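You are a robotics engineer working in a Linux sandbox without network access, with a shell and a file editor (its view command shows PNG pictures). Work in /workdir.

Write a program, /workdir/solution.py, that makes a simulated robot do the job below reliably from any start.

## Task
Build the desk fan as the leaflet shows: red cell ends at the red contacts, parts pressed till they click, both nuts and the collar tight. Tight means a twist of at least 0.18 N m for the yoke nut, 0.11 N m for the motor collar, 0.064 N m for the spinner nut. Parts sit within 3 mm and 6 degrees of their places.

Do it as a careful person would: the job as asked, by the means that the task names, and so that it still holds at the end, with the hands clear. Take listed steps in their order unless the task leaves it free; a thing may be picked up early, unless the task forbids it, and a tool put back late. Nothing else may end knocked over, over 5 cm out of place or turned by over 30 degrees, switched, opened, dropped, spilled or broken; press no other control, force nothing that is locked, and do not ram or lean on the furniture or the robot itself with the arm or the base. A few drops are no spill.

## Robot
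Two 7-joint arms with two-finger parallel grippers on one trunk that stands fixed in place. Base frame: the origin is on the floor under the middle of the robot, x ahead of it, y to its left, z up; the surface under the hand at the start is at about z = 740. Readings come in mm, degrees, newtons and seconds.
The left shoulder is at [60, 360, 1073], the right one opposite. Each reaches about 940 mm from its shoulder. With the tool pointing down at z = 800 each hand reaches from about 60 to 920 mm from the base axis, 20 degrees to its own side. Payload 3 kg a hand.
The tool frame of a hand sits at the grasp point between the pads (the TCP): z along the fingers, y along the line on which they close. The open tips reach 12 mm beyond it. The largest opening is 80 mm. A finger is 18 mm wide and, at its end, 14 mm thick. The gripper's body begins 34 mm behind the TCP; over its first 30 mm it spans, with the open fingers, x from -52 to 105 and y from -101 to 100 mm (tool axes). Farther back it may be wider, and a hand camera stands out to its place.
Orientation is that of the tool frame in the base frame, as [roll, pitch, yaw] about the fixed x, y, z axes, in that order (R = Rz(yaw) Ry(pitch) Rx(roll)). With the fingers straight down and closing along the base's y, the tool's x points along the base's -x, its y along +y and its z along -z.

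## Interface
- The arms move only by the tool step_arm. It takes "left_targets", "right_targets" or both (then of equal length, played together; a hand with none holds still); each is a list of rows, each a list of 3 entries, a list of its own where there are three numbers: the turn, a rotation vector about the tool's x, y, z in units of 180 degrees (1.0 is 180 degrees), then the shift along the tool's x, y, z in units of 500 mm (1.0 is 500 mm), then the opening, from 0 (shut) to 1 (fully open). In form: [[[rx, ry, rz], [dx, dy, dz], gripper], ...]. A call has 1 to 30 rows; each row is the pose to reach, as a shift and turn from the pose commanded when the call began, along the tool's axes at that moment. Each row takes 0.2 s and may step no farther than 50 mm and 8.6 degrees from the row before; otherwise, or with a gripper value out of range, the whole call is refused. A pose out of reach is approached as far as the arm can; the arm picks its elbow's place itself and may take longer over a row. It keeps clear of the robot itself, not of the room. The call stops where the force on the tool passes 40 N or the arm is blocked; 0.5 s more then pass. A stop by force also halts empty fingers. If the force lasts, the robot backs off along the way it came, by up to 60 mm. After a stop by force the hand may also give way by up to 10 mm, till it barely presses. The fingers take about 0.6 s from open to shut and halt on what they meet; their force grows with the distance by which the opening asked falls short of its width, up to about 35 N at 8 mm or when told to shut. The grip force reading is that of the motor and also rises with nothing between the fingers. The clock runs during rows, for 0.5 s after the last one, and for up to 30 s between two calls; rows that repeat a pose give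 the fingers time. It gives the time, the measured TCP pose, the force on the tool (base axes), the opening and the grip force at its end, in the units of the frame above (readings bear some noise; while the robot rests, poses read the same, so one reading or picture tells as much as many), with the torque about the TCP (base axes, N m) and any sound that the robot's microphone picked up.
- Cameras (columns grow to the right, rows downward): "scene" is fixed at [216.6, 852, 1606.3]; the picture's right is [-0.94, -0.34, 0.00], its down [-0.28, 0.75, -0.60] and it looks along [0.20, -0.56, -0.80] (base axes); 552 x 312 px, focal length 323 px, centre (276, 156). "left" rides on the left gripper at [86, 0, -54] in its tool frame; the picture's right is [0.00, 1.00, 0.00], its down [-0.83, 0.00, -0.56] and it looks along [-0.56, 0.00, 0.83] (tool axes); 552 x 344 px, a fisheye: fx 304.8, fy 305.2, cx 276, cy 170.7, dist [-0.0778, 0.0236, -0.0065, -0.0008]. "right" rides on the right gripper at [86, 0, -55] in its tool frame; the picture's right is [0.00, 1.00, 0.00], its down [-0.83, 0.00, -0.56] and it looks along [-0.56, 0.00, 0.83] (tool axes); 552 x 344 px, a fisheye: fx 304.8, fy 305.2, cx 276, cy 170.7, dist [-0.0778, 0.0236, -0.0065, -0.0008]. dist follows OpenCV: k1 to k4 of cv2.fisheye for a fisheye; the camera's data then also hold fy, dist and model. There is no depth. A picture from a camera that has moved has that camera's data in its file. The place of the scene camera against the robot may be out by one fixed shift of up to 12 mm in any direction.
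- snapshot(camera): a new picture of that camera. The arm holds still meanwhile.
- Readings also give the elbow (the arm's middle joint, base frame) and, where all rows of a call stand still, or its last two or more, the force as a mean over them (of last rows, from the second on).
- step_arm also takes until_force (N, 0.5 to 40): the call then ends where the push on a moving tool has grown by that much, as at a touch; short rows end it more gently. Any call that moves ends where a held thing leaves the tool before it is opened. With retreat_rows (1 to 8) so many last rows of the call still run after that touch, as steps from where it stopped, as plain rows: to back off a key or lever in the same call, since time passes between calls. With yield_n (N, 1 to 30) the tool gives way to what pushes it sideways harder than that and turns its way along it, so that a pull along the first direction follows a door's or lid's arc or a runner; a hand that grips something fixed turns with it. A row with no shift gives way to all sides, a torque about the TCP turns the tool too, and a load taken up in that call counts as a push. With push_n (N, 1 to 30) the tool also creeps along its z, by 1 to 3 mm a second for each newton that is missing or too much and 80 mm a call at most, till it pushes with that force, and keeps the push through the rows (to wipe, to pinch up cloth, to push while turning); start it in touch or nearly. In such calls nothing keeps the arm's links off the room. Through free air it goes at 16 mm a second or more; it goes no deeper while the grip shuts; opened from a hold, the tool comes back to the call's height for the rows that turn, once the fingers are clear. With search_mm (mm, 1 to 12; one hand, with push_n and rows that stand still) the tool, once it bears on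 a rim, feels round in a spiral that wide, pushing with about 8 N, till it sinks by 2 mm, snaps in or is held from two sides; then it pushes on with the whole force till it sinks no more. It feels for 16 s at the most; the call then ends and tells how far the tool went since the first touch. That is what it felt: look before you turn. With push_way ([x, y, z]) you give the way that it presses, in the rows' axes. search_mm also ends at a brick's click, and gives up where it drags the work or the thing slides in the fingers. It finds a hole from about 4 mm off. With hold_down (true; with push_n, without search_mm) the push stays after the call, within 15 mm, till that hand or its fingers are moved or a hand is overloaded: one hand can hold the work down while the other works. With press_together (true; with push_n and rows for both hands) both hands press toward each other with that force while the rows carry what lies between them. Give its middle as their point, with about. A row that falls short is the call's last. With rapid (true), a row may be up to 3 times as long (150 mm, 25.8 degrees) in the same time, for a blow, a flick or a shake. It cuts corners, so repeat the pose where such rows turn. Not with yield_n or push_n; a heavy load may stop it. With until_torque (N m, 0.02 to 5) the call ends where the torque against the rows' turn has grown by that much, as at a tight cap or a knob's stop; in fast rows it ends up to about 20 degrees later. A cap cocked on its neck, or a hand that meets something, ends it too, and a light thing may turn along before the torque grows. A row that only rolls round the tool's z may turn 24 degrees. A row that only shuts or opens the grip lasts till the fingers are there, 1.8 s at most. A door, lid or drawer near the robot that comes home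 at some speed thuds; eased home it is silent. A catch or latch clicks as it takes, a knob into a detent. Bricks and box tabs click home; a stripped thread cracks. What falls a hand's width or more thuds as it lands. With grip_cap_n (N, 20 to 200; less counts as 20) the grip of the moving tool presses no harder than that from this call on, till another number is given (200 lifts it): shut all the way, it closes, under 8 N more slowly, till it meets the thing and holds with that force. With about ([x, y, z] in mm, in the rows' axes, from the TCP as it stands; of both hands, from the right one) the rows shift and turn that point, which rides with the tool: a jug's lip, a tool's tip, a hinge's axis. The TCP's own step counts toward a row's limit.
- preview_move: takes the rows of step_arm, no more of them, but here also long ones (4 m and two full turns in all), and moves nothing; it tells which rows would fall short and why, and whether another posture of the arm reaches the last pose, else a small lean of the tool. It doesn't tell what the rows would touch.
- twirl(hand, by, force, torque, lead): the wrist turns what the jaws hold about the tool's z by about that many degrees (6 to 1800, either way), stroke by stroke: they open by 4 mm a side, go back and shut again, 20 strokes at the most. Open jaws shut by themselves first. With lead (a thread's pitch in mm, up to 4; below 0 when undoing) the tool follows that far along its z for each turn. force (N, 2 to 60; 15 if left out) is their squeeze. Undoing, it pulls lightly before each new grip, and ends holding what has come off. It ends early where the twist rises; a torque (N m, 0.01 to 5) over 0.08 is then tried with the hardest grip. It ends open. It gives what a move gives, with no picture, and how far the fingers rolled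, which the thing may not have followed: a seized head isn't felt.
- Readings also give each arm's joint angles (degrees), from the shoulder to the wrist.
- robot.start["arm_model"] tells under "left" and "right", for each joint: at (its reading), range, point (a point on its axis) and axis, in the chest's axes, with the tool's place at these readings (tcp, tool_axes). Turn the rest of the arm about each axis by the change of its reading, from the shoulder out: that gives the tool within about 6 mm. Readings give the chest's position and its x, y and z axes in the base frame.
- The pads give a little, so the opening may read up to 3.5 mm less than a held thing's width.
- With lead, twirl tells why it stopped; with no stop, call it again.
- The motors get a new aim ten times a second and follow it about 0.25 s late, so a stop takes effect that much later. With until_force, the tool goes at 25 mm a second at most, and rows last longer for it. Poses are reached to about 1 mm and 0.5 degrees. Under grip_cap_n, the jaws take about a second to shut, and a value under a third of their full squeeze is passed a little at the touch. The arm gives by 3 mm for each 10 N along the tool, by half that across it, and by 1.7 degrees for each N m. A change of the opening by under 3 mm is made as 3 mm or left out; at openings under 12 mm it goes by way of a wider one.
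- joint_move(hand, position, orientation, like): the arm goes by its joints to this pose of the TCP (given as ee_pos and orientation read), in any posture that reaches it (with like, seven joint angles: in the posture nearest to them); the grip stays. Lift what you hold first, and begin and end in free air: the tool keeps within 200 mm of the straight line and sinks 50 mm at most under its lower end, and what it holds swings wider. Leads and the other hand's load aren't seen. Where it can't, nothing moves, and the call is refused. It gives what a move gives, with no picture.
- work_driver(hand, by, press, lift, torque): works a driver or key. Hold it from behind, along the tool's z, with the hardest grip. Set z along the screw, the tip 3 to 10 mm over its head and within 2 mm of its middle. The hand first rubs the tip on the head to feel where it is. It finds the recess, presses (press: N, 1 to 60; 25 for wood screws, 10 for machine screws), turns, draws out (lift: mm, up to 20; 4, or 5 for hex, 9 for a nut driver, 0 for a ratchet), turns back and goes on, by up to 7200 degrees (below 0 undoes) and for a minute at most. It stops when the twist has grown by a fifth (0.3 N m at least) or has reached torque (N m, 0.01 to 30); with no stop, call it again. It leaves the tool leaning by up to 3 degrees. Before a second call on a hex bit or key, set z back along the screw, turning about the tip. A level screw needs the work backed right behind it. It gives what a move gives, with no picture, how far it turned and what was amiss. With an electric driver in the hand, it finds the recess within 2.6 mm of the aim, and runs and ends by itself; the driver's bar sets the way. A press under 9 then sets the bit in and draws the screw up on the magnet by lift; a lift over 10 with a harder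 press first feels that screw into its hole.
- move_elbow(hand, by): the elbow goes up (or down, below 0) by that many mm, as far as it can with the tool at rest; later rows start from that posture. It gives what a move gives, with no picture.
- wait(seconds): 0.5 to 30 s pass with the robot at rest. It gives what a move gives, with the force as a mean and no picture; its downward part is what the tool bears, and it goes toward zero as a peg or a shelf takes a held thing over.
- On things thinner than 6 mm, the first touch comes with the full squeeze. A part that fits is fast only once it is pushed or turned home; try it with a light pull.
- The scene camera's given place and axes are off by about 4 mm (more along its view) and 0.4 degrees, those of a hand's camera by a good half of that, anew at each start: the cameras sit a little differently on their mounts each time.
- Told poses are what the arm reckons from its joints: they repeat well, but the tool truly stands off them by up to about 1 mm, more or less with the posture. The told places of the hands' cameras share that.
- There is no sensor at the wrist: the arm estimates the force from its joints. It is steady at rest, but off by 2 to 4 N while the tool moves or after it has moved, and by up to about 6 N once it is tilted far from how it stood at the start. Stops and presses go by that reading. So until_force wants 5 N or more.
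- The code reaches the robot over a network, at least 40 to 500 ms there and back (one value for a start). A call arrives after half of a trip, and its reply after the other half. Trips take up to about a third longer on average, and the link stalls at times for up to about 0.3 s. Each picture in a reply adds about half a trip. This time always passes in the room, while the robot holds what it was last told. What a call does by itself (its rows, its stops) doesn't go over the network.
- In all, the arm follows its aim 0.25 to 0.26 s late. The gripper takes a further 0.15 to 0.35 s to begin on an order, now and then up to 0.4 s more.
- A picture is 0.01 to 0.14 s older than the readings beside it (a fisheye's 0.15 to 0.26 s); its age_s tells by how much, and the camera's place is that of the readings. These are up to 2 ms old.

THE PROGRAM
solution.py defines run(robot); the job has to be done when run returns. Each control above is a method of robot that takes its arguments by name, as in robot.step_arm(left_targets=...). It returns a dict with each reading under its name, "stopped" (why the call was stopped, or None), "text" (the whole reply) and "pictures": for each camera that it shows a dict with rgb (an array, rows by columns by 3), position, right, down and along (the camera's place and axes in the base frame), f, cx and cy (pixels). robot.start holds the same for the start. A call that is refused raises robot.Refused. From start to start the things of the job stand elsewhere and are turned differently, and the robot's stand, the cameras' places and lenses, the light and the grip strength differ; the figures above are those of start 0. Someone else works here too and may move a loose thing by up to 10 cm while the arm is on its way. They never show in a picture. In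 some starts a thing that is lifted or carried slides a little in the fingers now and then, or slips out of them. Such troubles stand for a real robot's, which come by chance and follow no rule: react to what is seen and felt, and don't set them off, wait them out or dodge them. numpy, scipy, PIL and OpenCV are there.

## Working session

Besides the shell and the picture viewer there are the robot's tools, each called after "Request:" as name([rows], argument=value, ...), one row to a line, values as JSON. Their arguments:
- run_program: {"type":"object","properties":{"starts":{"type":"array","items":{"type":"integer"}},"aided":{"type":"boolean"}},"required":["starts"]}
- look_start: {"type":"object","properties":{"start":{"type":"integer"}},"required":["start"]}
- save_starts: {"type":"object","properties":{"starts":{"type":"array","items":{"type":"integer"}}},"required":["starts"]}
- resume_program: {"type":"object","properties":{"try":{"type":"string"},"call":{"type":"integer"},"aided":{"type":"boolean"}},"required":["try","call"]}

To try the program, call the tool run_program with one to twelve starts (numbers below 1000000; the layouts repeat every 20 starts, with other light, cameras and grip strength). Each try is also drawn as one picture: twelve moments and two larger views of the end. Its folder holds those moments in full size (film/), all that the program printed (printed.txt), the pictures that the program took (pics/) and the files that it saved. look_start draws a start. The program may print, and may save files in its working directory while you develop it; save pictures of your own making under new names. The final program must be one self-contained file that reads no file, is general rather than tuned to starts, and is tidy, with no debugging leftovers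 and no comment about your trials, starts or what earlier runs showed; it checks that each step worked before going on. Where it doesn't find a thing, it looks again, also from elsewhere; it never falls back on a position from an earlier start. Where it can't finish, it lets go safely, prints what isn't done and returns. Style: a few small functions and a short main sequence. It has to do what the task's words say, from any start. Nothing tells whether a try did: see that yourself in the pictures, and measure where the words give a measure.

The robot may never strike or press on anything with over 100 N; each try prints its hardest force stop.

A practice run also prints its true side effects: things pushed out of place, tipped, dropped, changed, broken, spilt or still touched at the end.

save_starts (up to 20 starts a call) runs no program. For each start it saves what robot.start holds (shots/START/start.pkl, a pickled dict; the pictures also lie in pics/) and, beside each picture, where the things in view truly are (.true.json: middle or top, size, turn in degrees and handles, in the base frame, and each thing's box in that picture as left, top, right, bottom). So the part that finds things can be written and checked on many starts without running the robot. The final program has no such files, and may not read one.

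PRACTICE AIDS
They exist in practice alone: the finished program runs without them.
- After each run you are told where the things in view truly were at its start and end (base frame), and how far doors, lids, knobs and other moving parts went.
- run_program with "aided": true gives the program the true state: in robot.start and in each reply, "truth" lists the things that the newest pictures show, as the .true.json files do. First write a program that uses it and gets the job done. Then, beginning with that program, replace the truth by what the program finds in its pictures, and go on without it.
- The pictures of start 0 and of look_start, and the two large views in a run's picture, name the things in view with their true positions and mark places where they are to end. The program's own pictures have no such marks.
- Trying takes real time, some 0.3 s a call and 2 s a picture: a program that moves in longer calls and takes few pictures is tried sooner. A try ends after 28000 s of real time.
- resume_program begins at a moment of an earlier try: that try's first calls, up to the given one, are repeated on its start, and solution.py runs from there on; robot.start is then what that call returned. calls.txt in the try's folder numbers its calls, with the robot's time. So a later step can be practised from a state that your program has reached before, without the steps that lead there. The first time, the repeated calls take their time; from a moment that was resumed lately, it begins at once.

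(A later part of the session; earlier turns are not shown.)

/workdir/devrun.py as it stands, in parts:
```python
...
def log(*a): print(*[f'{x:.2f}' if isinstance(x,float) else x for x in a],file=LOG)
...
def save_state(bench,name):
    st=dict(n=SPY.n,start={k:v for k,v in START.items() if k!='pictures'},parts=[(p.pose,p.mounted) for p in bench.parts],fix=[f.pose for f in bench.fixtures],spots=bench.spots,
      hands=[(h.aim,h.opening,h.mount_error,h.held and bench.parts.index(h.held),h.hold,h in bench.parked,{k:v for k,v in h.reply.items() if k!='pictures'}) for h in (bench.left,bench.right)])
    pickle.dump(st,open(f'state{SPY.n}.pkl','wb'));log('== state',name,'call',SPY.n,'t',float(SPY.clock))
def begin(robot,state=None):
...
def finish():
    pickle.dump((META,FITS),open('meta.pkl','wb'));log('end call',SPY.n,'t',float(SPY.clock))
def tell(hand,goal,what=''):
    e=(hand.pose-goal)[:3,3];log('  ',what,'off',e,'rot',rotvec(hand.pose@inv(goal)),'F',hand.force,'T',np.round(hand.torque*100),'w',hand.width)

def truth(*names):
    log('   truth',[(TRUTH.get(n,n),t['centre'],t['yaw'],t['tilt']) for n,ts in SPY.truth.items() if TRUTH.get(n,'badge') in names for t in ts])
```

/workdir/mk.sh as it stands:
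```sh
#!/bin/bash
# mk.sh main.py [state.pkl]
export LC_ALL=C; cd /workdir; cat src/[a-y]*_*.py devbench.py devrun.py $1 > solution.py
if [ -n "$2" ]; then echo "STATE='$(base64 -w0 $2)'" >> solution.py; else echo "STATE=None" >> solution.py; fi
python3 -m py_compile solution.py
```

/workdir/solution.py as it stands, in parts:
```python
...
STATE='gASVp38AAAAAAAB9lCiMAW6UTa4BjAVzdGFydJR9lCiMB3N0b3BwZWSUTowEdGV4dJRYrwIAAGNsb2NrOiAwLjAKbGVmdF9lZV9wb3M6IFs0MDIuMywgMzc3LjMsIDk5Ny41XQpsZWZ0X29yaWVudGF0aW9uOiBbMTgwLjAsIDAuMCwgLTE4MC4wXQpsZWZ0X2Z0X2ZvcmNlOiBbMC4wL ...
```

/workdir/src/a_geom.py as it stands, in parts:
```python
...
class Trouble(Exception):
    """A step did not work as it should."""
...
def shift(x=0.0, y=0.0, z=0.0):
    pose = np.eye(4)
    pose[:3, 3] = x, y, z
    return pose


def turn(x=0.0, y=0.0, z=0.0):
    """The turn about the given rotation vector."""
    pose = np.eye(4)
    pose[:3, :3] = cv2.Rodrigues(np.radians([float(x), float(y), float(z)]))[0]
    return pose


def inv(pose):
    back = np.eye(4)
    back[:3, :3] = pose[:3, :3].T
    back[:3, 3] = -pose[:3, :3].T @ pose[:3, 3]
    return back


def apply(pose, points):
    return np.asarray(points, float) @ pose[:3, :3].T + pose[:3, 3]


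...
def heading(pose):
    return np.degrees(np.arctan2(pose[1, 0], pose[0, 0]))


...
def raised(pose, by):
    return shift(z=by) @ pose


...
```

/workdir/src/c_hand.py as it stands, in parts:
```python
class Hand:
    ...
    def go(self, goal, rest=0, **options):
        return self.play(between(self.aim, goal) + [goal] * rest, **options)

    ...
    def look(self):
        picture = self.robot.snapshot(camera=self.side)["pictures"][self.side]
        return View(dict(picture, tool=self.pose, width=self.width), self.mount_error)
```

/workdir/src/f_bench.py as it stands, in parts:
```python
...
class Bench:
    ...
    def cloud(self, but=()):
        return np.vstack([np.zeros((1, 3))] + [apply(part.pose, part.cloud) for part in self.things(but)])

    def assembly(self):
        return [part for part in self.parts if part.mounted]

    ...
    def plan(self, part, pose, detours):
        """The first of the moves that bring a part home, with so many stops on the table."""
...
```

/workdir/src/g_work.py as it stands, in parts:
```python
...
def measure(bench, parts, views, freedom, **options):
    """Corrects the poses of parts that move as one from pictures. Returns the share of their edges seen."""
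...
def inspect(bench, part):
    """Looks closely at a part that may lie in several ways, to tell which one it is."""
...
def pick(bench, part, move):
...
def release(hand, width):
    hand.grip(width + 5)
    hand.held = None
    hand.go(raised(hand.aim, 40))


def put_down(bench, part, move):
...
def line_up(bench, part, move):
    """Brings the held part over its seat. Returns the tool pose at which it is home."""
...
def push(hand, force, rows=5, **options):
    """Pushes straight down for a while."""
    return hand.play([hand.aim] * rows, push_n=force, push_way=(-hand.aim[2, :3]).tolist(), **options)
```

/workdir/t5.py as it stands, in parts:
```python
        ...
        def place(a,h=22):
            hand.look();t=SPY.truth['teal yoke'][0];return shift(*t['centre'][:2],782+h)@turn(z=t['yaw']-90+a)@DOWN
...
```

```bash
cd /workdir && cat src/g_work.py devbench.py devrun.py t4.py t5.py lg.sh show.py
```

```text
# ---------------------------------------------------------------- looking closely

def measure(bench, parts, views, freedom, **options):
    """Corrects the poses of parts that move as one from pictures. Returns the share of their edges seen."""
    others = [thing.item for thing in bench.things(parts) if apart(thing.pose, parts[0].pose) < 250]
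    others += [(hand.held.shape, hand.pose @ hand.hold) for hand in (bench.left, bench.right) if hand.held not in (None, *parts)]
    motion, share = fit([part.item for part in parts], views, freedom, others, **options)
    for part in parts:
        part.pose = motion @ part.pose
    return share


def measure_held(bench, hand, view):
    """Finds how the held part sits in the fingers."""
    part = hand.held
    part.pose = hand.pose @ hand.hold
    share = measure(bench, [part], [view], (1.5, 0.4, 0.7, 0.3, 2, 0.5), pivot=hand.pose)
    hand.hold = inv(hand.pose) @ part.pose
    return share


def viewpoints(bench, hand, target, distance, yaws, tilts):
    """Tool poses from which a hand's camera looks at a point."""
    cloud = bench.cloud()
    for yaw in yaws:
        for tilt in tilts:
            tool = turn(z=hand.chain.bearing(shift(*target)) + yaw) @ turn(y=tilt) @ DOWN
            tool = shift(*(target - apply(tool, CAMERA + distance * GAZE))) @ tool
            if bench.can_stand(hand, raised(tool, -25), 80, cloud):
                yield tool
                break


def look_round(bench, hand, target, distance, yaws):
    """Pictures of a point from several sides."""
    views = []
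    for tool in viewpoints(bench, hand, target, distance, np.array(yaws) * -hand.chain.sense, (10, 25, -10, 40)):
        bench.travel(hand, tool, 80)
        views.append(hand.look())
    return views


def survey(bench):
    """Looks over the whole table and finds all loose things."""
    views = []
    for hand, rows in ((bench.right, (-260, 0)), (bench.left, (250, 520))):
        for y, way in zip(rows, (1, -1)):
            for x, tilt in ((370, 30), (520, 25), (670, 18))[::way]:
                bench.travel(hand, shift(x, y, HIGH) @ turn(y=tilt) @ DOWN, 80)
                views.append(hand.look())
    plan = Plan(views)
    bench.leaflet.pose = find_leaflet(plan)
    plan.area = plan.bound(bench.leaflet.pose)
    bench.spots = plan.grid[::12, ::12][ndimage.binary_erosion(plan.area, iterations=30)[::12, ::12]][:, :2]
    for part, pose in identify(bench.parts, plan).items():
        part.pose = pose
    cells = [part.pose for part in bench.parts if part.name == "cell"]
    bench.tray.pose = shift(*(cells[0] + cells[1])[:2, 3] / 2, TABLE) @ turn(z=heading(cells[0]))


def calibrate(bench, hand, part):
    """Finds how a hand's camera sits on its mount, from a part seen from all sides and from the fingers."""
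    views = look_round(bench, hand, part.pose[:3, 3] + 15 * UP, 190, (0, 90, -90, 170))
    freedom = (5, 5, 0.5, 0, 0, 4 * (part.spins != ANY_YAW))
    measure(bench, [part], views, freedom, reaches=(12, 8, 6))
    measure(bench, [part], views, freedom, mount_freedom=(2.5, 2.5, 2.5, 0.3, 0.3, 0.3), reaches=(8, 6, 4, 3, 2, 2))
    hand.mount_error = inv(views[0].told) @ views[0].pose


def inspect(bench, part):
    """Looks closely at a part that may lie in several ways, to tell which one it is."""
    middle = span(apply(part.pose, part.cloud))[0]
    hand = bench.left if middle[1] > 0 else bench.right
    views = look_round(bench, hand, np.r_[middle, TABLE + 8], 150, (0, 100, -100))
    starts = [shift(*(middle - span(apply(rest, part.cloud))[0])) @ rest for rest in part.rests()
              if abs(wrap(heading(rest) - heading(part.pose), 180)) < 12]
    scores = []
    for start in starts:
        motion, edges = fit([(part.shape, start)], views, (5, 5, 0.4, 0, 0, 6), reaches=(12, 8, 5, 3, 2))
        scores.append((edges * paint_share([(part.shape, motion @ start)], views), motion @ start))
    log('  inspect', part.name, len(views), [(round(s, 2), round(heading(p)), round(lean(p))) for s, p in scores])
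    part.pose = max(scores, key=lambda entry: entry[0])[1]


# ---------------------------------------------------------------- handling

def pick(bench, part, move):
    hand, planned = move.hand, part.pose
    bench.travel(hand, raised(move.pick, 55), move.width + 2 * GAP)
    measure(bench, [part], [hand.look()], (5, 5, 0.4, 0, 0, 5 * (part.spins != ANY_YAW or part.lies(planned))), reaches=(10, 6, 4, 3, 2))
    tool = part.pose @ inv(planned) @ move.pick
    hand.go(raised(tool, 35))
    hand.approach(tool)
    hand.grip(0)
    miss = (inv(hand.pose) @ tool)[:3, 3]
    hand.held, hand.hold = part, shift(miss[0], 0, miss[2]) @ inv(move.pick) @ planned
    hand.go(raised(hand.aim, 30))


def release(hand, width):
    hand.grip(width + 5)
    hand.held = None
    hand.go(raised(hand.aim, 40))


def put_down(bench, part, move):
    hand = move.hand
    bench.travel(hand, raised(move.place, 25))
    measure_held(bench, hand, hand.look())
    hand.approach(move.place)
    release(hand, move.width + 4)
    part.pose = move.result
    hand.go(raised(hand.aim, 15), 2, opening=80)
    measure(bench, [part], [hand.look()], (5, 5, 0.4, 0, 0, 5), reaches=(10, 6, 4, 3, 2))


def line_up(bench, part, move):
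    """Brings the held part over its seat. Returns the tool pose at which it is home."""
    hand, seat = move.hand, inv(part.onto.pose) @ move.result
    bench.travel(hand, raised(move.place, part.entry + 22))
    view = hand.look()
    measure_held(bench, hand, view)
    measure(bench, bench.assembly(), [view], (3, 3, 0.5, 0, 0, 2))
    goal = part.onto.pose @ seat @ inv(hand.hold)
    hand.approach(raised(goal, part.entry + 2))
    return goal


def push(hand, force, rows=5, **options):
    """Pushes straight down for a while."""
    return hand.play([hand.aim] * rows, push_n=force, push_way=(-hand.aim[2, :3]).tolist(), **options)
# dev only: truth -> poses
TRUTH={'desk fan foot':'foot','steel weight':'weight','teal yoke':'yoke','teal rotor':'rotor','green cell':'cell','control board':'board','foot cover':'cover','teal button':'button','speed knob':'knob','yoke nut':'yoke nut','fan drum':'drum','pivot cap':'cap','fan motor':'motor','motor collar':'collar','spinner nut':'spinner nut','fan guard':'guard'}
def truth_poses(part,t):
    c=t['centre'];H=part.cloud[:,2].max()
    if part.name=='cell': return [shift(*c)@turn(z=t['yaw'])@turn(x=-90)]
    if part.lying and t['tilt']>45:
        off=0 if part.name=='board' else 90
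        return [part.rested(shift(*c)@turn(z=t['yaw']+off+k)@turn(x=s*part.lying[0])@shift(z=-H/2)) for s,k in (((1,0),(-1,0)) if part.name=='board' else ((1,0),))]
    return [shift(c[0],c[1],TABLE)@turn(z=t['yaw']+(90 if part.name=='cap' else 0))]
def set_truth(bench,things):
    for name in set(t['name'] for t in things):
        ts=[t for t in things if t['name']==name];ps=[p for p in bench.parts if p.name==TRUTH.get(name,'badge')]
        for p,t in zip(ps,ts): p.pose=truth_poses(p,t)[0]

# ================= dev harness
import pickle,os,time,traceback
np.set_printoptions(precision=1,suppress=True,linewidth=200)
LOG=open('log.txt','w',buffering=1)
DETAIL=open('detail.txt','w',buffering=1)
def log(*a): print(*[f'{x:.2f}' if isinstance(x,float) else x for x in a],file=LOG)
class Spy:
    def __init__(s,robot,n=0): s.r=robot;s.start=robot.start;s.Refused=robot.Refused;s.n=n;s.truth={};s.clock=0;s.note(robot.start);s.verbose=False
    def note(s,rep):
        names=set(t['name'] for t in rep.get('truth',[]))
        for n in names: s.truth[n]=[t for t in rep['truth'] if t['name']==n]
    def __getattr__(s,k):
        def f(**kw):
            rep=getattr(s.r,k)(**kw);s.n+=1;s.note(rep);s.clock=rep.get('clock',s.clock)
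            extra={a:b for a,b in rep.items() if not a.startswith(('left_','right_','chest','left joints','right joints','stops so')) and a not in('text','pictures','truth','clock','arm_model','taken') and b is not None and not a.startswith('stopped in')}
            if 'stopped' in extra: extra['stopped']=extra['stopped'][11:].split('; the comm')[0].replace('the force on the tool changed by as much as was asked','touch')
            for sd in('left','right'):
                if (sd+'_targets' in kw or kw.get('hand')==sd) and sd+'_ee_pos' in rep:
                    print(s.n,s.clock,k,sd[0],len(kw.get(sd+'_targets',[])),{a:b for a,b in kw.items() if 'targets' not in a and a not in('push_way','hand','like','position','orientation')} or '',rep[sd+'_ee_pos'],rep[sd+'_orientation'],'F',rep[sd+'_ft_force'],'T',rep[sd+'_torque'],'w',rep[sd+'_gripper_width'],rep[sd+'_gripper_force'],extra or '',file=DETAIL)
            if extra: log('   #',s.n,k,extra)
            return rep
        return f
def overlay(view,items,centre,size,out=400,others=()):
    c=view.project(np.array(centre,float));h=size/2*305/np.linalg.norm(view.eye-centre);s=out/(2*h)
    M=np.array([[s,0,out/2-s*c[0]],[0,s,out/2-s*c[1]]])
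    im=cv2.warpAffine(view.rgb,M,(out,out),flags=cv2.INTER_CUBIC).clip(0,255).astype(np.uint8)
    for k,(shape,pose) in enumerate(items):
        P,_=visible_edges(shape,pose,view,[it for j,it in enumerate(items) if j!=k]+list(others))
        for u in (view.project(apply(pose,P))*s+M[:,2]):
            cv2.circle(im,(int(round(u[0])),int(round(u[1]))),1,[(255,0,255),(255,255,0),(0,255,255)][k%3],-1)
    return im
_fit=fit;FITS=[]
_look=Hand.look
def look(self):
    p=self.robot.snapshot(camera=self.side)['pictures'][self.side];p=dict(p,tool=self.pose,width=self.width)
    v=View(p,self.mount_error);v.n=SPY.n;v.meta={k:x for k,x in p.items() if k!='rgb'};v.meta['mount']=self.mount_error;v.meta['side']=self.side
    v.meta['parts']=[(q.name,q.pose,q.mounted) for q in BENCH.parts];v.meta['held']=(self.held and BENCH.parts.index(self.held),self.hold)
    cv2.imwrite(f'p{SPY.n:04d}.png',p['rgb'][:,:,::-1]);META[SPY.n]=v.meta
    return v
Hand.look=look;META={}
_measure=measure
def measure(bench,parts,views,freedom,**o):
    b=parts[0].pose;sh=_measure(bench,parts,views,freedom,**o);d=parts[0].pose
    pv=o.get('pivot');pv=shift(*b[:3,3]) if pv is None else pv;m=inv(pv)@d@inv(b)@pv
    log('  fit',views[0].n,parts[0].name,len(parts),'share',float(sh),'moved',m[:3,3],rotvec(m))
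    FITS.append((views[0].n,[(bench.parts.index(p),p.pose) for p in parts if p in bench.parts],sh))
    return sh
def save_state(bench,name):
    st=dict(n=SPY.n,start={k:v for k,v in START.items() if k!='pictures'},parts=[(p.pose,p.mounted) for p in bench.parts],fix=[f.pose for f in bench.fixtures],spots=bench.spots,
      hands=[(h.aim,h.opening,h.mount_error,h.held and bench.parts.index(h.held),h.hold,h in bench.parked,{k:v for k,v in h.reply.items() if k!='pictures'}) for h in (bench.left,bench.right)])
    pickle.dump(st,open(f'state{SPY.n}.pkl','wb'));log('== state',name,'call',SPY.n,'t',float(SPY.clock))
def begin(robot,state=None):
    global SPY,BENCH,START
    st=state and pickle.loads(__import__('base64').b64decode(state))
    SPY=Spy(robot,st['n'] if st else 0)
    if st: SPY.start=st['start']
    START=SPY.start;BENCH=b=Bench(SPY)
    if st:
        for p,(a,m) in zip(b.parts,st['parts']): p.pose,p.mounted=a,m
        for f,a in zip(b.fixtures,st['fix']): f.pose=a
        b.spots=st['spots']
        for h,(aim,op,me,held,hold,parked,rep) in zip((b.left,b.right),st['hands']):
            h.read(rep);h.aim,h.opening,h.mount_error,h.held,h.hold=aim,op,me,held and b.parts[held],hold
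            if parked: b.parked.add(h)
    return b
def finish():
    pickle.dump((META,FITS),open('meta.pkl','wb'));log('end call',SPY.n,'t',float(SPY.clock))
def tell(hand,goal,what=''):
    e=(hand.pose-goal)[:3,3];log('  ',what,'off',e,'rot',rotvec(hand.pose@inv(goal)),'F',hand.force,'T',np.round(hand.torque*100),'w',hand.width)

def truth(*names):
    log('   truth',[(TRUTH.get(n,n),t['centre'],t['yaw'],t['tilt']) for n,ts in SPY.truth.items() if TRUTH.get(n,'badge') in names for t in ts])
def fetch(b,part):
    if part.lying: inspect(b,part)
    for _ in range(4):
        t=time.time();move=next(m for d in range(3) for m in [b.plan(part,part.pose,d)] if m)
        log(part.name,move.hand.side,'tilt',round(np.degrees(np.arcsin(move.pick[2,0]))),round(np.degrees(np.arcsin(move.place[2,0]))),move.home,'plan',time.time()-t,move.place[:3,3])
        pick(b,part,move);log('   width',move.hand.width)
        if move.home: return move
        put_down(b,part,move);truth(part.name)
def spun(tool,centre,angle): return shift(*centre)@turn(z=angle)@shift(*-centre)@tool
def window(b,hand,part,tool,opening):
    cloud=b.cloud([part]);c=part.home[:3,3]
    free=[b.can_stand(hand,spun(tool,c,a),opening,cloud) for a in range(-180,180,4)]
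    log(''.join('.#'[f] for f in free),hand.joints)
    lab,n=ndimage.label(free);k=np.flatnonzero(lab==lab[45]) if lab[45] else np.flatnonzero(lab==1+np.bincount(lab)[1:].argmax())
    return k[0]*4-180,k[-1]*4-180
def screw(b,part,hand,goal,width):
    lo,hi=window(b,hand,part,goal,width+8);log('window',lo,hi)
    c=part.home[:3,3]
    def arc(start,by): n=int(np.ceil(abs(by)/8));return [spun(start,c,by*(i+1)/n) for i in range(n)]
    hand.play(arc(hand.aim,hi))
    hand.go(raised(hand.aim,-25),until_force=5);tell(hand,goal,'touch');hand.look();truth(part.name)
    hand.go(raised(hand.aim,-1.5))
    for k in range(NS):
        start=hand.aim;p0=hand.pose;A=arc(start,lo-hi)
        hand.play(A+[A[-1]]*2);t1=hand.torque[2]
        a=heading(hand.pose@inv(p0));e=(hand.pose-A[-1])[:3,3];F=hand.force;w=hand.width
        hand.grip(width+8);t2=hand.torque[2];hand.look()
        log('  stroke',k,round(a),e,'F',F,'Tz',t1,t2,'w',w,[(t['centre'],t['yaw']) for n in ('yoke nut','desk fan foot') for t in SPY.truth[n]])
        save_state(b,'stroke')
        if k==0: hand.go(spun(goal,c,lo))
        hand.play(arc(hand.aim,hi-lo))
        hand.grip(0)
NS=22
def seat(b,part,move):
    hand=move.hand
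    goal=line_up(b,part,move);tell(hand,raised(goal,part.entry+2),'lined');save_state(b,'lined '+part.name)
    if part.twist: screw(b,part,hand,goal,move.width);raise Trouble('screw')
    hand.go(raised(goal,0 if part.short else -4),until_force=6);tell(hand,goal,'lowered')
    if part.press and not part.short:
        for f in (8,15,22,30):
            push(hand,f);tell(hand,goal,f'push {f}')
            if hand.reply.get('heard'): break
    hand.look()
    part.pose=hand.pose@hand.hold
    release(hand,move.width)
    if part.short:
        part.pose=part.home
        g=shift(*part.home[:3,3])@shift(z=9.2+12)@shift(*-hand.aim[:3,3])@hand.aim
        hand.go(raised(g,20),opening=0);hand.go(g,until_force=6);tell(hand,g,'tip')
        for f in (18,): push(hand,f);tell(hand,g,f'push {f}')
        hand.go(raised(hand.aim,40))
    hand.go(raised(hand.aim,15),2,opening=80)
    part.pose=raised(part.onto.pose@inv(part.onto.pose)@move.result,-part.short);v=hand.look()
    measure(b,b.assembly(),[v],(3,3,.5,0,0,2));part.pose=part.onto.pose@part.seat@turn(z=round(heading(inv(part.home)@part.pose)/15)*15);keep=part.pose
    measure(b,[part],[v],(1,1,2,0,0,0));part.mounted=True;part.pose=keep
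    truth(part.name,'foot');log('   mine',b.foot.pose[:3,3],heading(b.foot.pose))
def run(robot):
    b=begin(robot,STATE)
    try:
        if not STATE:
            survey(b);log([p.name for p in b.parts if p.pose is None])
            calibrate(b,b.right,b.parts[-2]);calibrate(b,b.left,b.foot)
        for part in b.parts[1:]:
            if part.mounted: continue
            if part.name=='yoke nut': m=raised(np.eye(4),TABLE+.3-b.foot.pose[2,3]);[setattr(p,'pose',m@p.pose if p.name not in('cover','yoke') else raised(m@p.pose,1.4+.7*(p.name=='yoke'))) for p in b.assembly()]
            save_state(b,'before '+part.name)
            seat(b,part,fetch(b,part))
        save_state(b,'done')
    except Exception: log(traceback.format_exc())
    finish()
def spun(tool,centre,angle): return shift(*centre)@turn(z=angle)@shift(*-centre)@tool
def tr(): return [(t['centre'],t['yaw']) for n in ('yoke nut','desk fan foot','teal yoke') for t in SPY.truth[n]]
def run(robot):
    b=begin(robot,STATE);hand=b.left;part=b.parts[9];hand.held=None
    try:
        hand.go(raised(hand.aim,90))
        hand.look();t=SPY.truth['desk fan foot'][0];c=b.foot.pose[:3,3];m=shift(*t['centre'][:2],0)@turn(z=t['yaw']-heading(b.foot.pose))@shift(-c[0],-c[1],0)
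        for p in b.assembly(): p.pose=m@p.pose
        part.pose=raised(part.home,1);part.mounted=True
        def place(a,h=22):
            hand.look();t=SPY.truth['teal yoke'][0];return shift(*t['centre'][:2],782+h)@turn(z=t['yaw']-90+a)@DOWN
        b.travel(hand,raised(place(40),90),48);log(tr())
        def roll(a): return hand.aim@turn(z=a)
        hand.go(place(-53+90),until_force=6);save_state(b,'in')
        def stroke(by,push):
            hand.go(place(42+by/2));hand.grip(0);A=[roll(by/2),roll(by)];t0=hand.torque[2];p0=hand.pose
            hand.play([hand.aim]*3+A+[A[-1]]*3,**({'push_n':push} if push else {}));t1=hand.torque[2];F=hand.force;a=heading(hand.pose@inv(p0));z=hand.pose[2,3]
            hand.aim=hand.pose
            hand.play([raised(hand.aim,push*.3)]);t2=hand.torque[2]
            hand.grip(48);hand.look();log('stroke',by,push,'turned',a,'F',F,'Tz',t0,t1,t2,hand.torque[2],'z',z,hand.pose[2,3],tr())
        for k in range(3): stroke(-22,20)
        for k in range(4):
            hand.go(place(53));r=hand.read(hand.robot.twirl(hand='left',by=22,torque=.25,lead=1.25));hand.aim=hand.pose;hand.opening=hand.width
            log(r['text'][:r['text'].find('clock')][:500] if k==0 else '',hand.width,hand.torque[2]);hand.look();log(tr())
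        hand.grip(48)
        for push in (0,5,10,20,30,30): stroke(22,push)
    except Exception: log(traceback.format_exc())
    finish()
#!/bin/bash
# lg.sh run_start [grep pattern]
sed 's/ moved / /; s/share //; s/\[ */[/g; s/  */ /g; s/np.float64//g; s/-0\. /0 /g; s/-0\.\]/0]/g; s/ T \[[^]]*\]//; s/step_arm //; s/(left hand)//' runs/$(printf %03d $((10#${1%_*})))_start${1#*_}/log.txt | cut -c1-${W:-220} | grep -E "${2:-.}"
# show.py run n:size[:part] ... -> v/a.png ; overlays the fitted poses
from dev import *
import sys
run=glob.glob(f'runs/{int(sys.argv[1].split("_")[0]):03d}_start'+(sys.argv[1].split('_')[1] if '_' in sys.argv[1] else '*'))[0]
META,FITS=pickle.load(open(run+'/meta.pkl','rb'));parts=make_parts()
def getview(n):
    m=META[n];return View(dict(m,rgb=cv2.imread(f'{run}/p{n:04d}.png')[:,:,::-1]),m['mount'])
if __name__=='__main__':
  ims=[]
  for a in sys.argv[2:]:
    a=a.split(':');n=int(a[0]);v=getview(n);m=META[n]
    if len(a)==1: ims.append(v.rgb.astype(np.uint8));continue
    it={k:P for nn,L,sh in FITS if nn==n for k,P in L}
    c=v.tool[:3,3]+v.tool[:3,2]*10
    if len(a)>2 and a[2] not in('','-'):
        k=[i for i,p in enumerate(parts) if p.name.startswith(a[2].rstrip('2'))][-1 if a[2][-1]=='2' else 0];P=it.get(k,m['parts'][k][1]);c=apply(P,parts[k].cloud.mean(0))
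    ims.append(overlay(v,[] if a[-1]=='-' else [(parts[k].shape,P) for k,P in it.items()],c,float(a[1]),400))
  sheet(ims,min(4 if ims[0].shape[1]==400 else 3,len(ims)),'v/a.png')
```

View /workdir/v/leaf0.png

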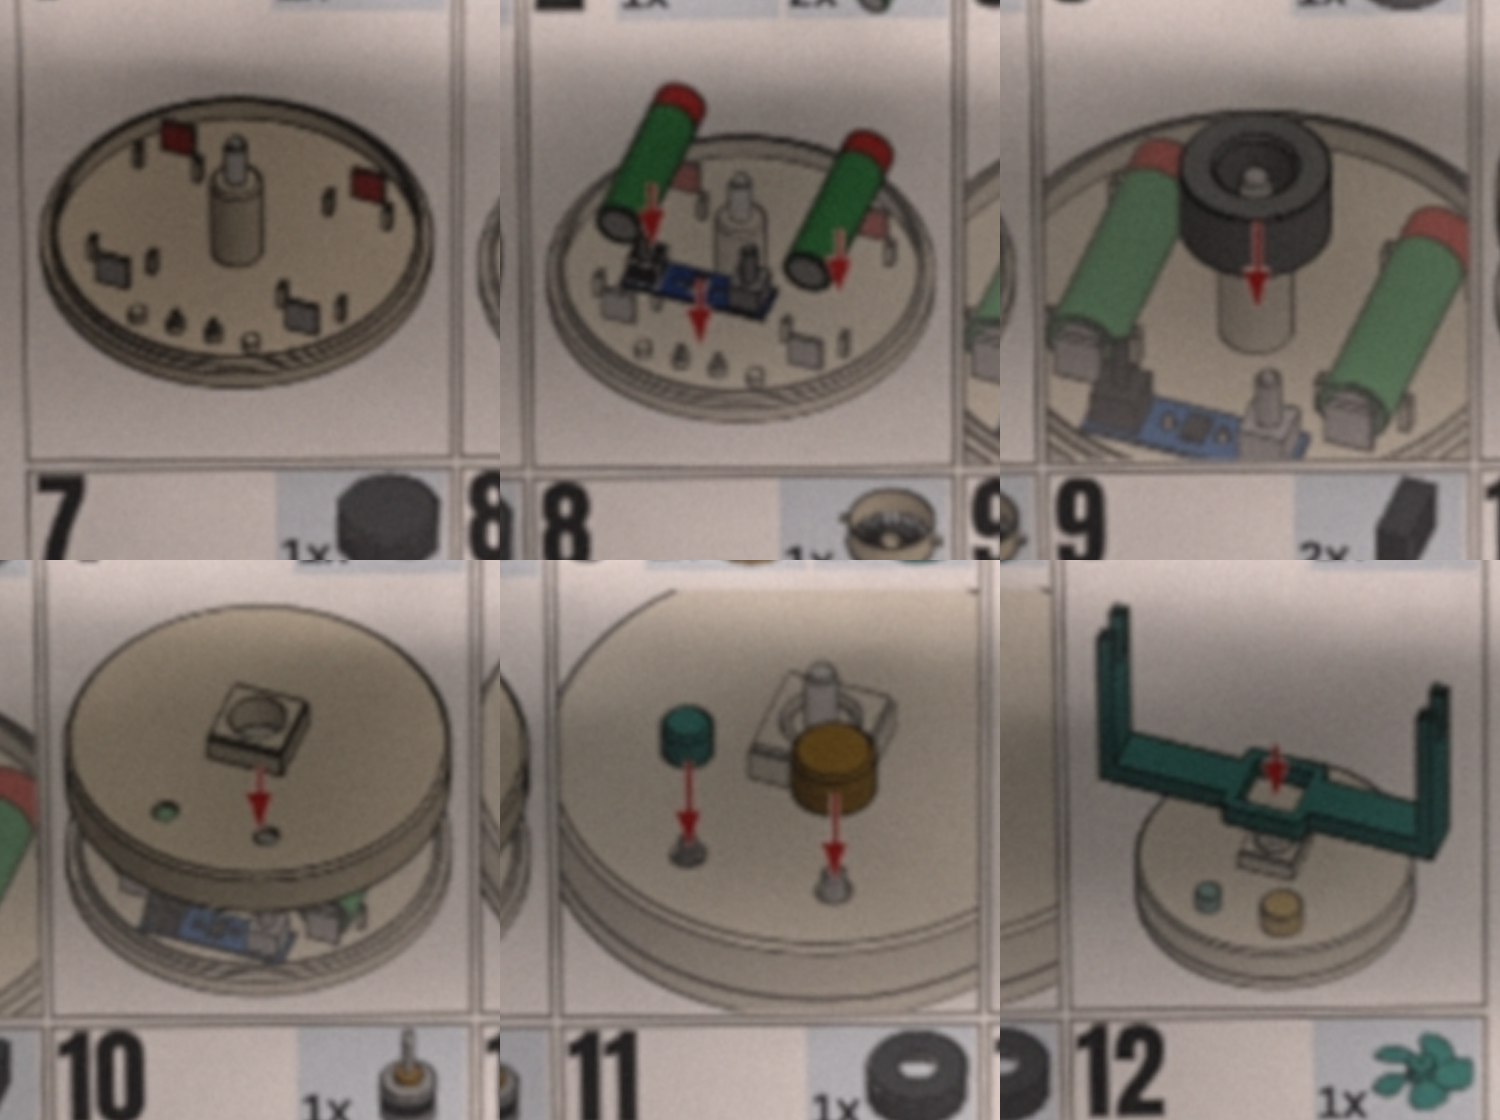

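View /workdir/v/leaf1.png

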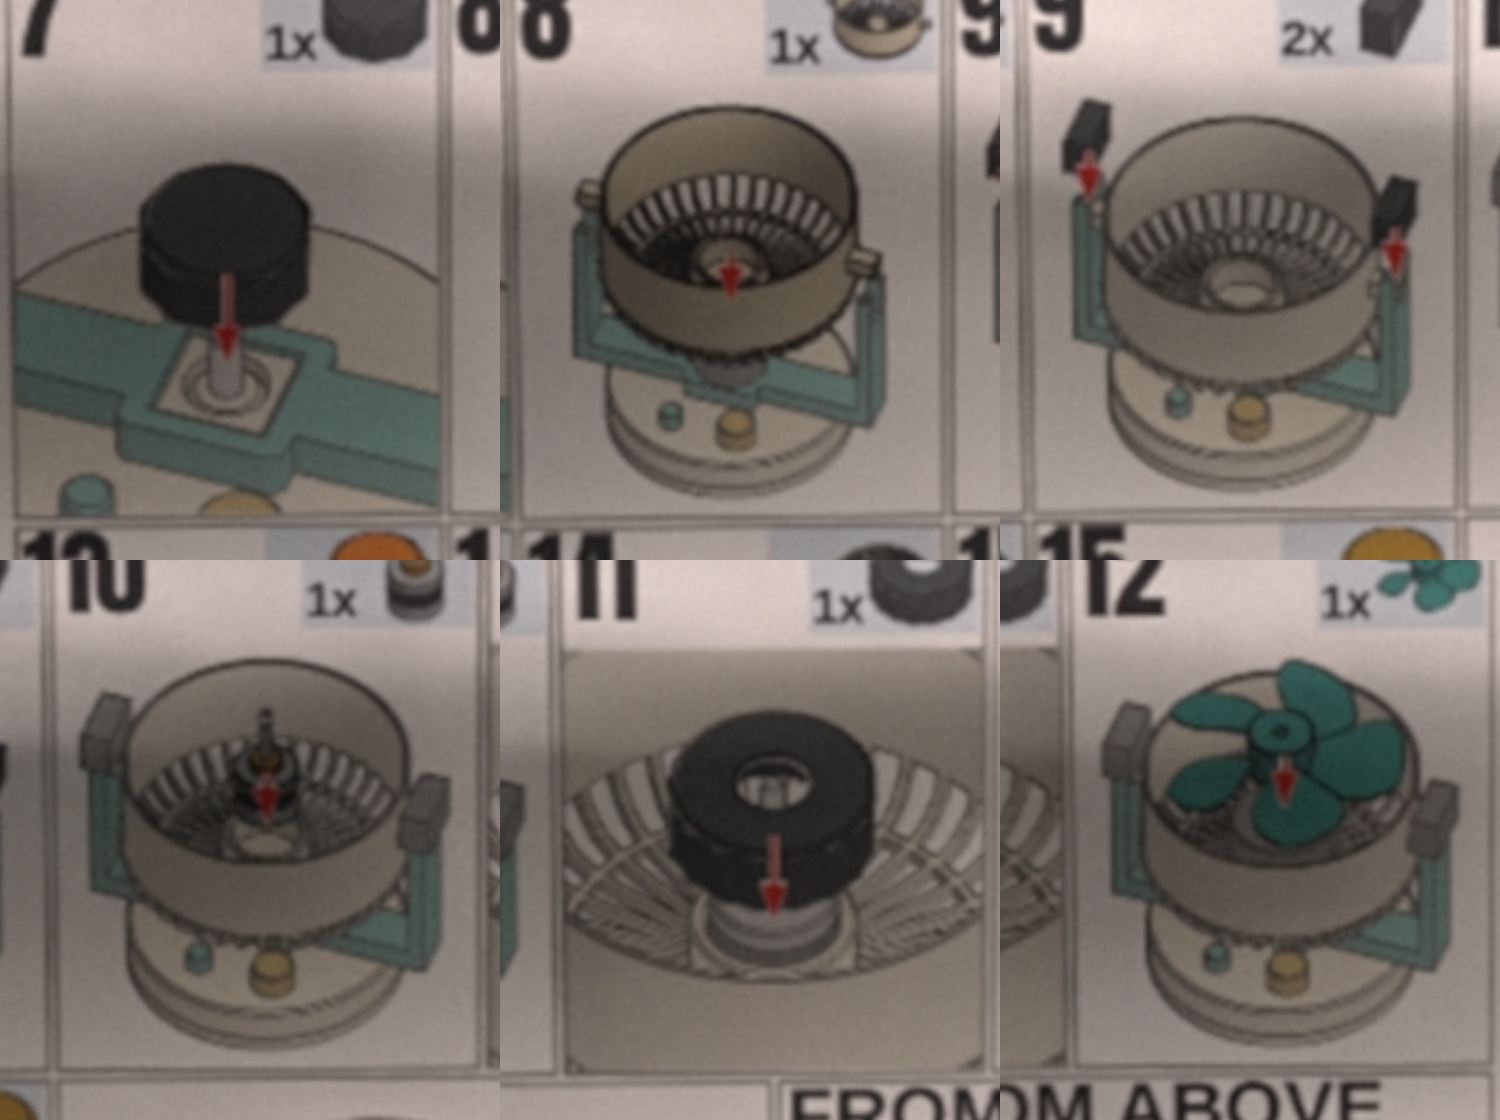

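View /workdir/v/leaf2.png

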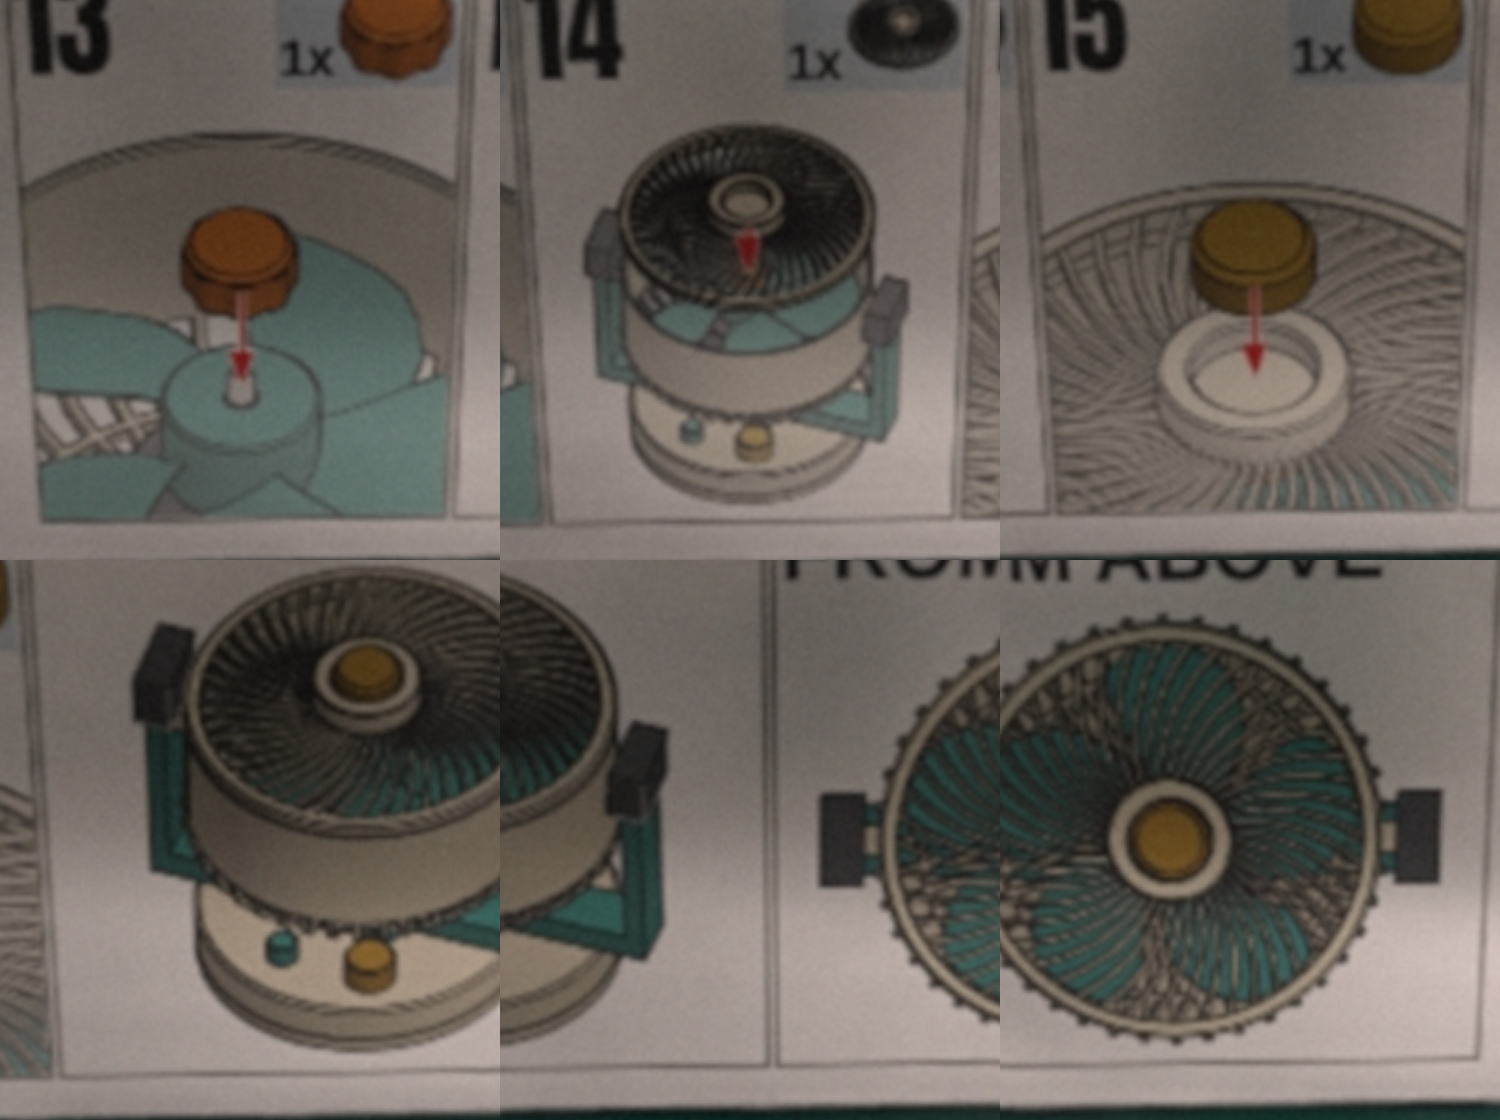

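```bash
cd /workdir && ls runs && ls runs/020_start29 | head -50 && cat dev.py | head -60 && cat tools.py
```

```text
002_start3
003_start3
004_start3
005_start3
006_start3
007_start3
008_start3
009_start3
010_start10
010_start11
010_start17
010_start6
011_start10
011_start17
011_start6
012_start3
013_start3
014_start20
014_start22
014_start24
014_start25
014_start28
014_start29
014_start31
014_start33
014_start36
014_start38
015_start25
015_start29
015_start33
016_start29
017_start29
018_start29
019_start29
020_start29
calls.txt
detail.txt
film
film.png
log.txt
meta.pkl
p0432.png
p0433.png
p0436.png
p0438.png
p0444.png
p0445.png
p0451.png
p0452.png
p0458.png
p0459.png
p0462.png
p0463.png
p0466.png
p0467.png
p0470.png
p0471.png
p0474.png
p0476.png
p0482.png
p0483.png
p0489.png
p0490.png
p0496.png
p0497.png
p0503.png
p0504.png
p0510.png
p0511.png
p0517.png
pics
printed.txt
solution.py
state437.pkl
import os;os.environ["OMP_NUM_THREADS"]=os.environ["OPENBLAS_NUM_THREADS"]="1"
import pickle,glob,sys
src=''.join(open(f).read() for f in sorted(glob.glob('/workdir/src/[a-y]*_*.py')))
exec(src)
from tools import sheet,load
np.set_printoptions(precision=2,suppress=True,linewidth=200)
def overlay(view,items,centre,size,out=480,others=()):
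    """crop of about size mm around centre with outlines"""
    c=view.project(np.array(centre,float));h=size/2*305/np.linalg.norm(view.eye-centre);s=out/(2*h)
    M=np.array([[s,0,out/2-s*c[0]],[0,s,out/2-s*c[1]]])
    im=cv2.warpAffine(view.rgb,M,(out,out),flags=cv2.INTER_CUBIC).clip(0,255).astype(np.uint8)
    for k,(shape,pose) in enumerate(items):
        P,_=visible_edges(shape,pose,view,[it for j,it in enumerate(items) if j!=k]+list(others))
        for u in (view.project(apply(pose,P))*s+M[:,2]):
            cv2.circle(im,(int(round(u[0])),int(round(u[1]))),1,[(255,0,255),(255,255,0),(0,255,255)][k%3],-1)
    return im
def ortho(view,pose,z,half,px=4,grid=10):
    g=np.arange(-half,half,1/px);X,Y=np.meshgrid(g,-g)
    m=view.project(apply(pose,np.dstack([X,Y,z+0*X]))).astype(np.float32)
    im=cv2.remap(view.rgb,m,None,cv2.INTER_CUBIC).clip(0,255).astype(np.uint8)
    if grid:
      for a in np.arange(-(half//grid)*grid,half,grid):
        for b in np.arange(-(half//grid)*grid,half,grid):
            cv2.circle(im,(int((a+half)*px),int((b+half)*px)),2 if a==0 or b==0 else 1,(255,0,255),-1)
    return im
def fitdims(make,d0,pose,views,free=(5,5,2,0,0,5),mount=0,reaches=(5,4,3,2,2,2,2),sig=3,others=()):
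    """fits the numbers of a shape, with its pose and the mount"""
    d=np.array(d0,float);n=len(d);spread=np.maximum(np.r_[free,np.broadcast_to(mount,6),np.broadcast_to(sig,n)],1e-3);tot=np.zeros(12+n)
    def allpts(d,eye):
        L=[l for s in make(*d) for l in s.outline(eye)];return L
    for reach in reaches:
        R,O,W=[],[],[]
        for v in views:
            eye=apply(inv(pose),v.eye);L=allpts(d,eye);P=np.vstack([l[0] for l in L]);T=np.vstack([l[1] for l in L])
            seen=v.sees(apply(pose,P))
            for s in make(*d): seen&=~s.hides(P,eye)
            for sh,pl in others:
                for s in sh: seen&=~s.hides(apply(inv(pl)@pose,P),apply(inv(pl),v.eye))
            D=[]
            for k in range(n):
                for e in (1e-4,-1e-4):
                    Q=np.vstack([l[0] for l in allpts(d+e*np.eye(n)[k],eye)])
                    if Q.shape==P.shape: break
                D.append((((Q-P)/e)@pose[:3,:3].T)[seen] if Q.shape==P.shape else 0*P[seen])
            P=apply(pose,P[seen]);o,c,nm=find_edges(v,P,T[seen]@pose[:3,:3].T,reach)
            pull=np.stack([((v.project(P+e)-v.project(P-e))*nm).sum(1) for e in np.eye(3)/2],1);ax=v.pose[:3,:3]
            R.append(np.c_[pull,np.radians(np.cross(P-pose[:3,3],pull)),-pull@ax,-np.radians(np.cross(P-v.eye,pull))@ax,np.array([(pull*a).sum(1) for a in D]).T.reshape(len(P),n)]);O.append(o);W.append(c)
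        per=[len(o) for o in O];R,O,W=np.vstack(R),np.concatenate(O),np.concatenate(W);st=np.zeros(12+n)
        for sc in (reach,reach/2,reach/4,reach/4):
            t=W/(1+((O-R@st)/sc)**2)**2;st=np.linalg.solve(R.T@(R*t[:,None])+np.diag(spread**-2.),R.T@(t*O)-tot/spread**2)
        tot+=st;d+=st[12:];pose=shift(*(pose[:3,3]+st[:3]))@turn(*st[3:6])@shift(*-pose[:3,3])@pose
        if np.any(mount):
            for v in views: v.pose=v.pose@shift(*st[6:9])@turn(*st[9:12])
    e=abs(O-R@st)
    print('dims',d,'pose',pose[:3,3],round(heading(pose),2),'med',round(np.median(e[W>.5]),3),'share',round(np.mean((e<1)*np.minimum(1,3*W)),2),'mount',tot[6:12] if np.any(mount) else '')
    return d,pose
import cv2, numpy as np, json, pickle, sys
def load(s): return pickle.load(open(f'shots/{s}/start.pkl','rb'))
def sheet(ims, cols, name, scale=1):
    ims=[cv2.resize(i,None,fx=scale,fy=scale,interpolation=cv2.INTER_CUBIC) if scale!=1 else i for i in ims]
    h=max(i.shape[0] for i in ims); w=max(i.shape[1] for i in ims)
    rows=(len(ims)+cols-1)//cols
    o=np.zeros((rows*h,cols*w,3),np.uint8)
    for k,i in enumerate(ims):
        r,c=divmod(k,cols); o[r*h:r*h+i.shape[0],c*w:c*w+i.shape[1]]=i
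    cv2.imwrite(name,o[:,:,::-1])
```

```bash
cd /workdir && cat > t6.py <<'EOF'
def spun(tool,centre,angle): return shift(*centre)@turn(z=angle)@shift(*-centre)@tool
def fetch(b,part):
    if part.lying: inspect(b,part);truth(part.name);log('   mine',apply(part.pose,(0,0,part.cloud[:,2].max()/2)),heading(part.pose))
    for _ in range(4):
        t=time.time();move=next(m for d in range(3) for m in [b.plan(part,part.pose,d)] if m)
        log(part.name,move.hand.side,'tilt',round(np.degrees(np.arcsin(move.pick[2,0]))),round(np.degrees(np.arcsin(move.place[2,0]))),move.home,'plan',time.time()-t,move.place[:3,3])
        pick(b,part,move);log('   width',move.hand.width)
        if move.home: return move
        put_down(b,part,move);truth(part.name)
def seat(b,part,move):
    hand=move.hand
    goal=line_up(b,part,move);tell(hand,raised(goal,part.entry+2),'lined');hand.look();truth(part.name,'foot');save_state(b,'lined '+part.name)
    if part.twist: raise Trouble('screw')
    hand.go(raised(goal,-6),until_force=6);tell(hand,goal,'lowered');hand.look();truth(part.name)
    if part.press:
        for f in (8,15,22,30):
            if hand.reply.get('heard'): break
            push(hand,f);tell(hand,goal,f'push {f}')
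        hand.look();truth(part.name);hand.aim=hand.pose;hand.go(raised(hand.aim,1))
    part.pose=hand.pose@hand.hold;log('   seat',(inv(part.onto.pose)@part.pose)[:3,3])
    release(hand,move.width)
    hand.go(raised(hand.aim,15),2,opening=80)
    part.pose=move.result;v=hand.look()
    measure(b,b.assembly(),[v],(3,3,.5,0,0,2));part.pose=part.onto.pose@part.seat@turn(z=round(heading(inv(part.home)@part.pose)/15)*15);keep=part.pose
    measure(b,[part],[v],(1,1,2,0,0,0));part.mounted=True;part.pose=keep
    truth(part.name,'foot');log('   mine',b.foot.pose[:3,3],heading(b.foot.pose))
def run(robot):
    b=begin(robot,STATE);hand=b.left
    try:
        if SPY.n==437:
            hand.go(raised(hand.aim,90));log([(p.name,p.pose[:3,3]) for p in b.assembly()])
        for part in b.parts[1:]:
            if part.mounted: continue
            save_state(b,'before '+part.name)
            seat(b,part,fetch(b,part))
        save_state(b,'done')
    except Exception: log(traceback.format_exc())
    finish()
EOF
./mk.sh t6.py runs/020_start29/state437.pkl
```

```text
(no output)
```

Request:
resume_program(try="020_start29", call=437, aided=true)

```text
start 29: the program ran to its end; ended at 1065 s after 179 calls; force stops 0; side effects: desk collar is still touched; picture: runs/021_start29/film.png
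truly, at the start (base frame, mm): desk fan foot middle [517.0, 248.0, 769.0], turned 174.0 degrees; steel weight middle [355.0, 576.0, 750.0], turned -66.0 degrees; teal yoke middle [419.0, 659.0, 789.0], turned 177.0 degrees; teal rotor middle [386.0, 34.0, 752.0], turned -90.0 degrees; green cell middle [344.0, 326.0, 754.0], turned -91.0 degrees; green cell middle [343.0, 282.0, 754.0], turned -91.0 degrees; control board middle [310.0, 194.0, 746.0], turned 32.0 degrees; foot cover middle [377.0, 448.0, 755.0], turned -101.0 degrees; teal button middle [431.0, 138.0, 745.0], turned 74.0 degrees; speed knob middle [364.0, -174.0, 746.0], turned -61.0 degrees; yoke nut middle [398.0, -109.0, 749.0], turned -88.0 degrees; fan drum middle [569.0, 441.0, 774.0], turned -89.0 degrees; pivot cap middle [663.0, -26.0, 747.0], turned 158.0 degrees; pivot cap middle [380.0, 200.0, 747.0], turned 7.0 degrees; fan motor middle [549.0, -206.0, 756.0], turned 62.0 degrees; motor collar middle [597.0, -100.0, 750.0], turned -124.0 degrees
truly, at the end (base frame, mm): desk fan foot middle [493.0, 226.0, 769.0], turned 89.0 degrees; teal yoke middle [493.0, 226.0, 819.0], turned 90.0 degrees; teal rotor middle [386.0, 34.0, 752.0], turned -90.0 degrees; foot cover middle [493.0, 226.0, 767.0], turned 88.0 degrees; teal button middle [431.0, 157.0, 745.0], turned 176.0 degrees; speed knob middle [537.0, 244.0, 777.0], turned 27.0 degrees; yoke nut middle [493.0, 226.0, 791.0], turned 71.0 degrees; fan drum middle [493.0, 226.0, 840.0], turned -90.0 degrees; pivot cap middle [493.0, 308.0, 866.0], turned -89.0 degrees; pivot cap middle [494.0, 144.0, 867.0], turned -91.0 degrees; fan motor middle [493.0, 226.0, 842.0], turned -180.0 degrees; motor collar middle [493.0, 227.0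, 840.0], turned -3.0 degrees; spinner nut middle [286.0, -88.0, 746.0], turned -92.0 degrees; fan guard middle [556.0, 37.0, 752.0], turned -2.0 degrees; hub cap middle [287.0, 50.0, 746.0], turned 67.0 degrees; cell cradle middle [344.0, 305.0, 744.0], turned -92.0 degrees
```

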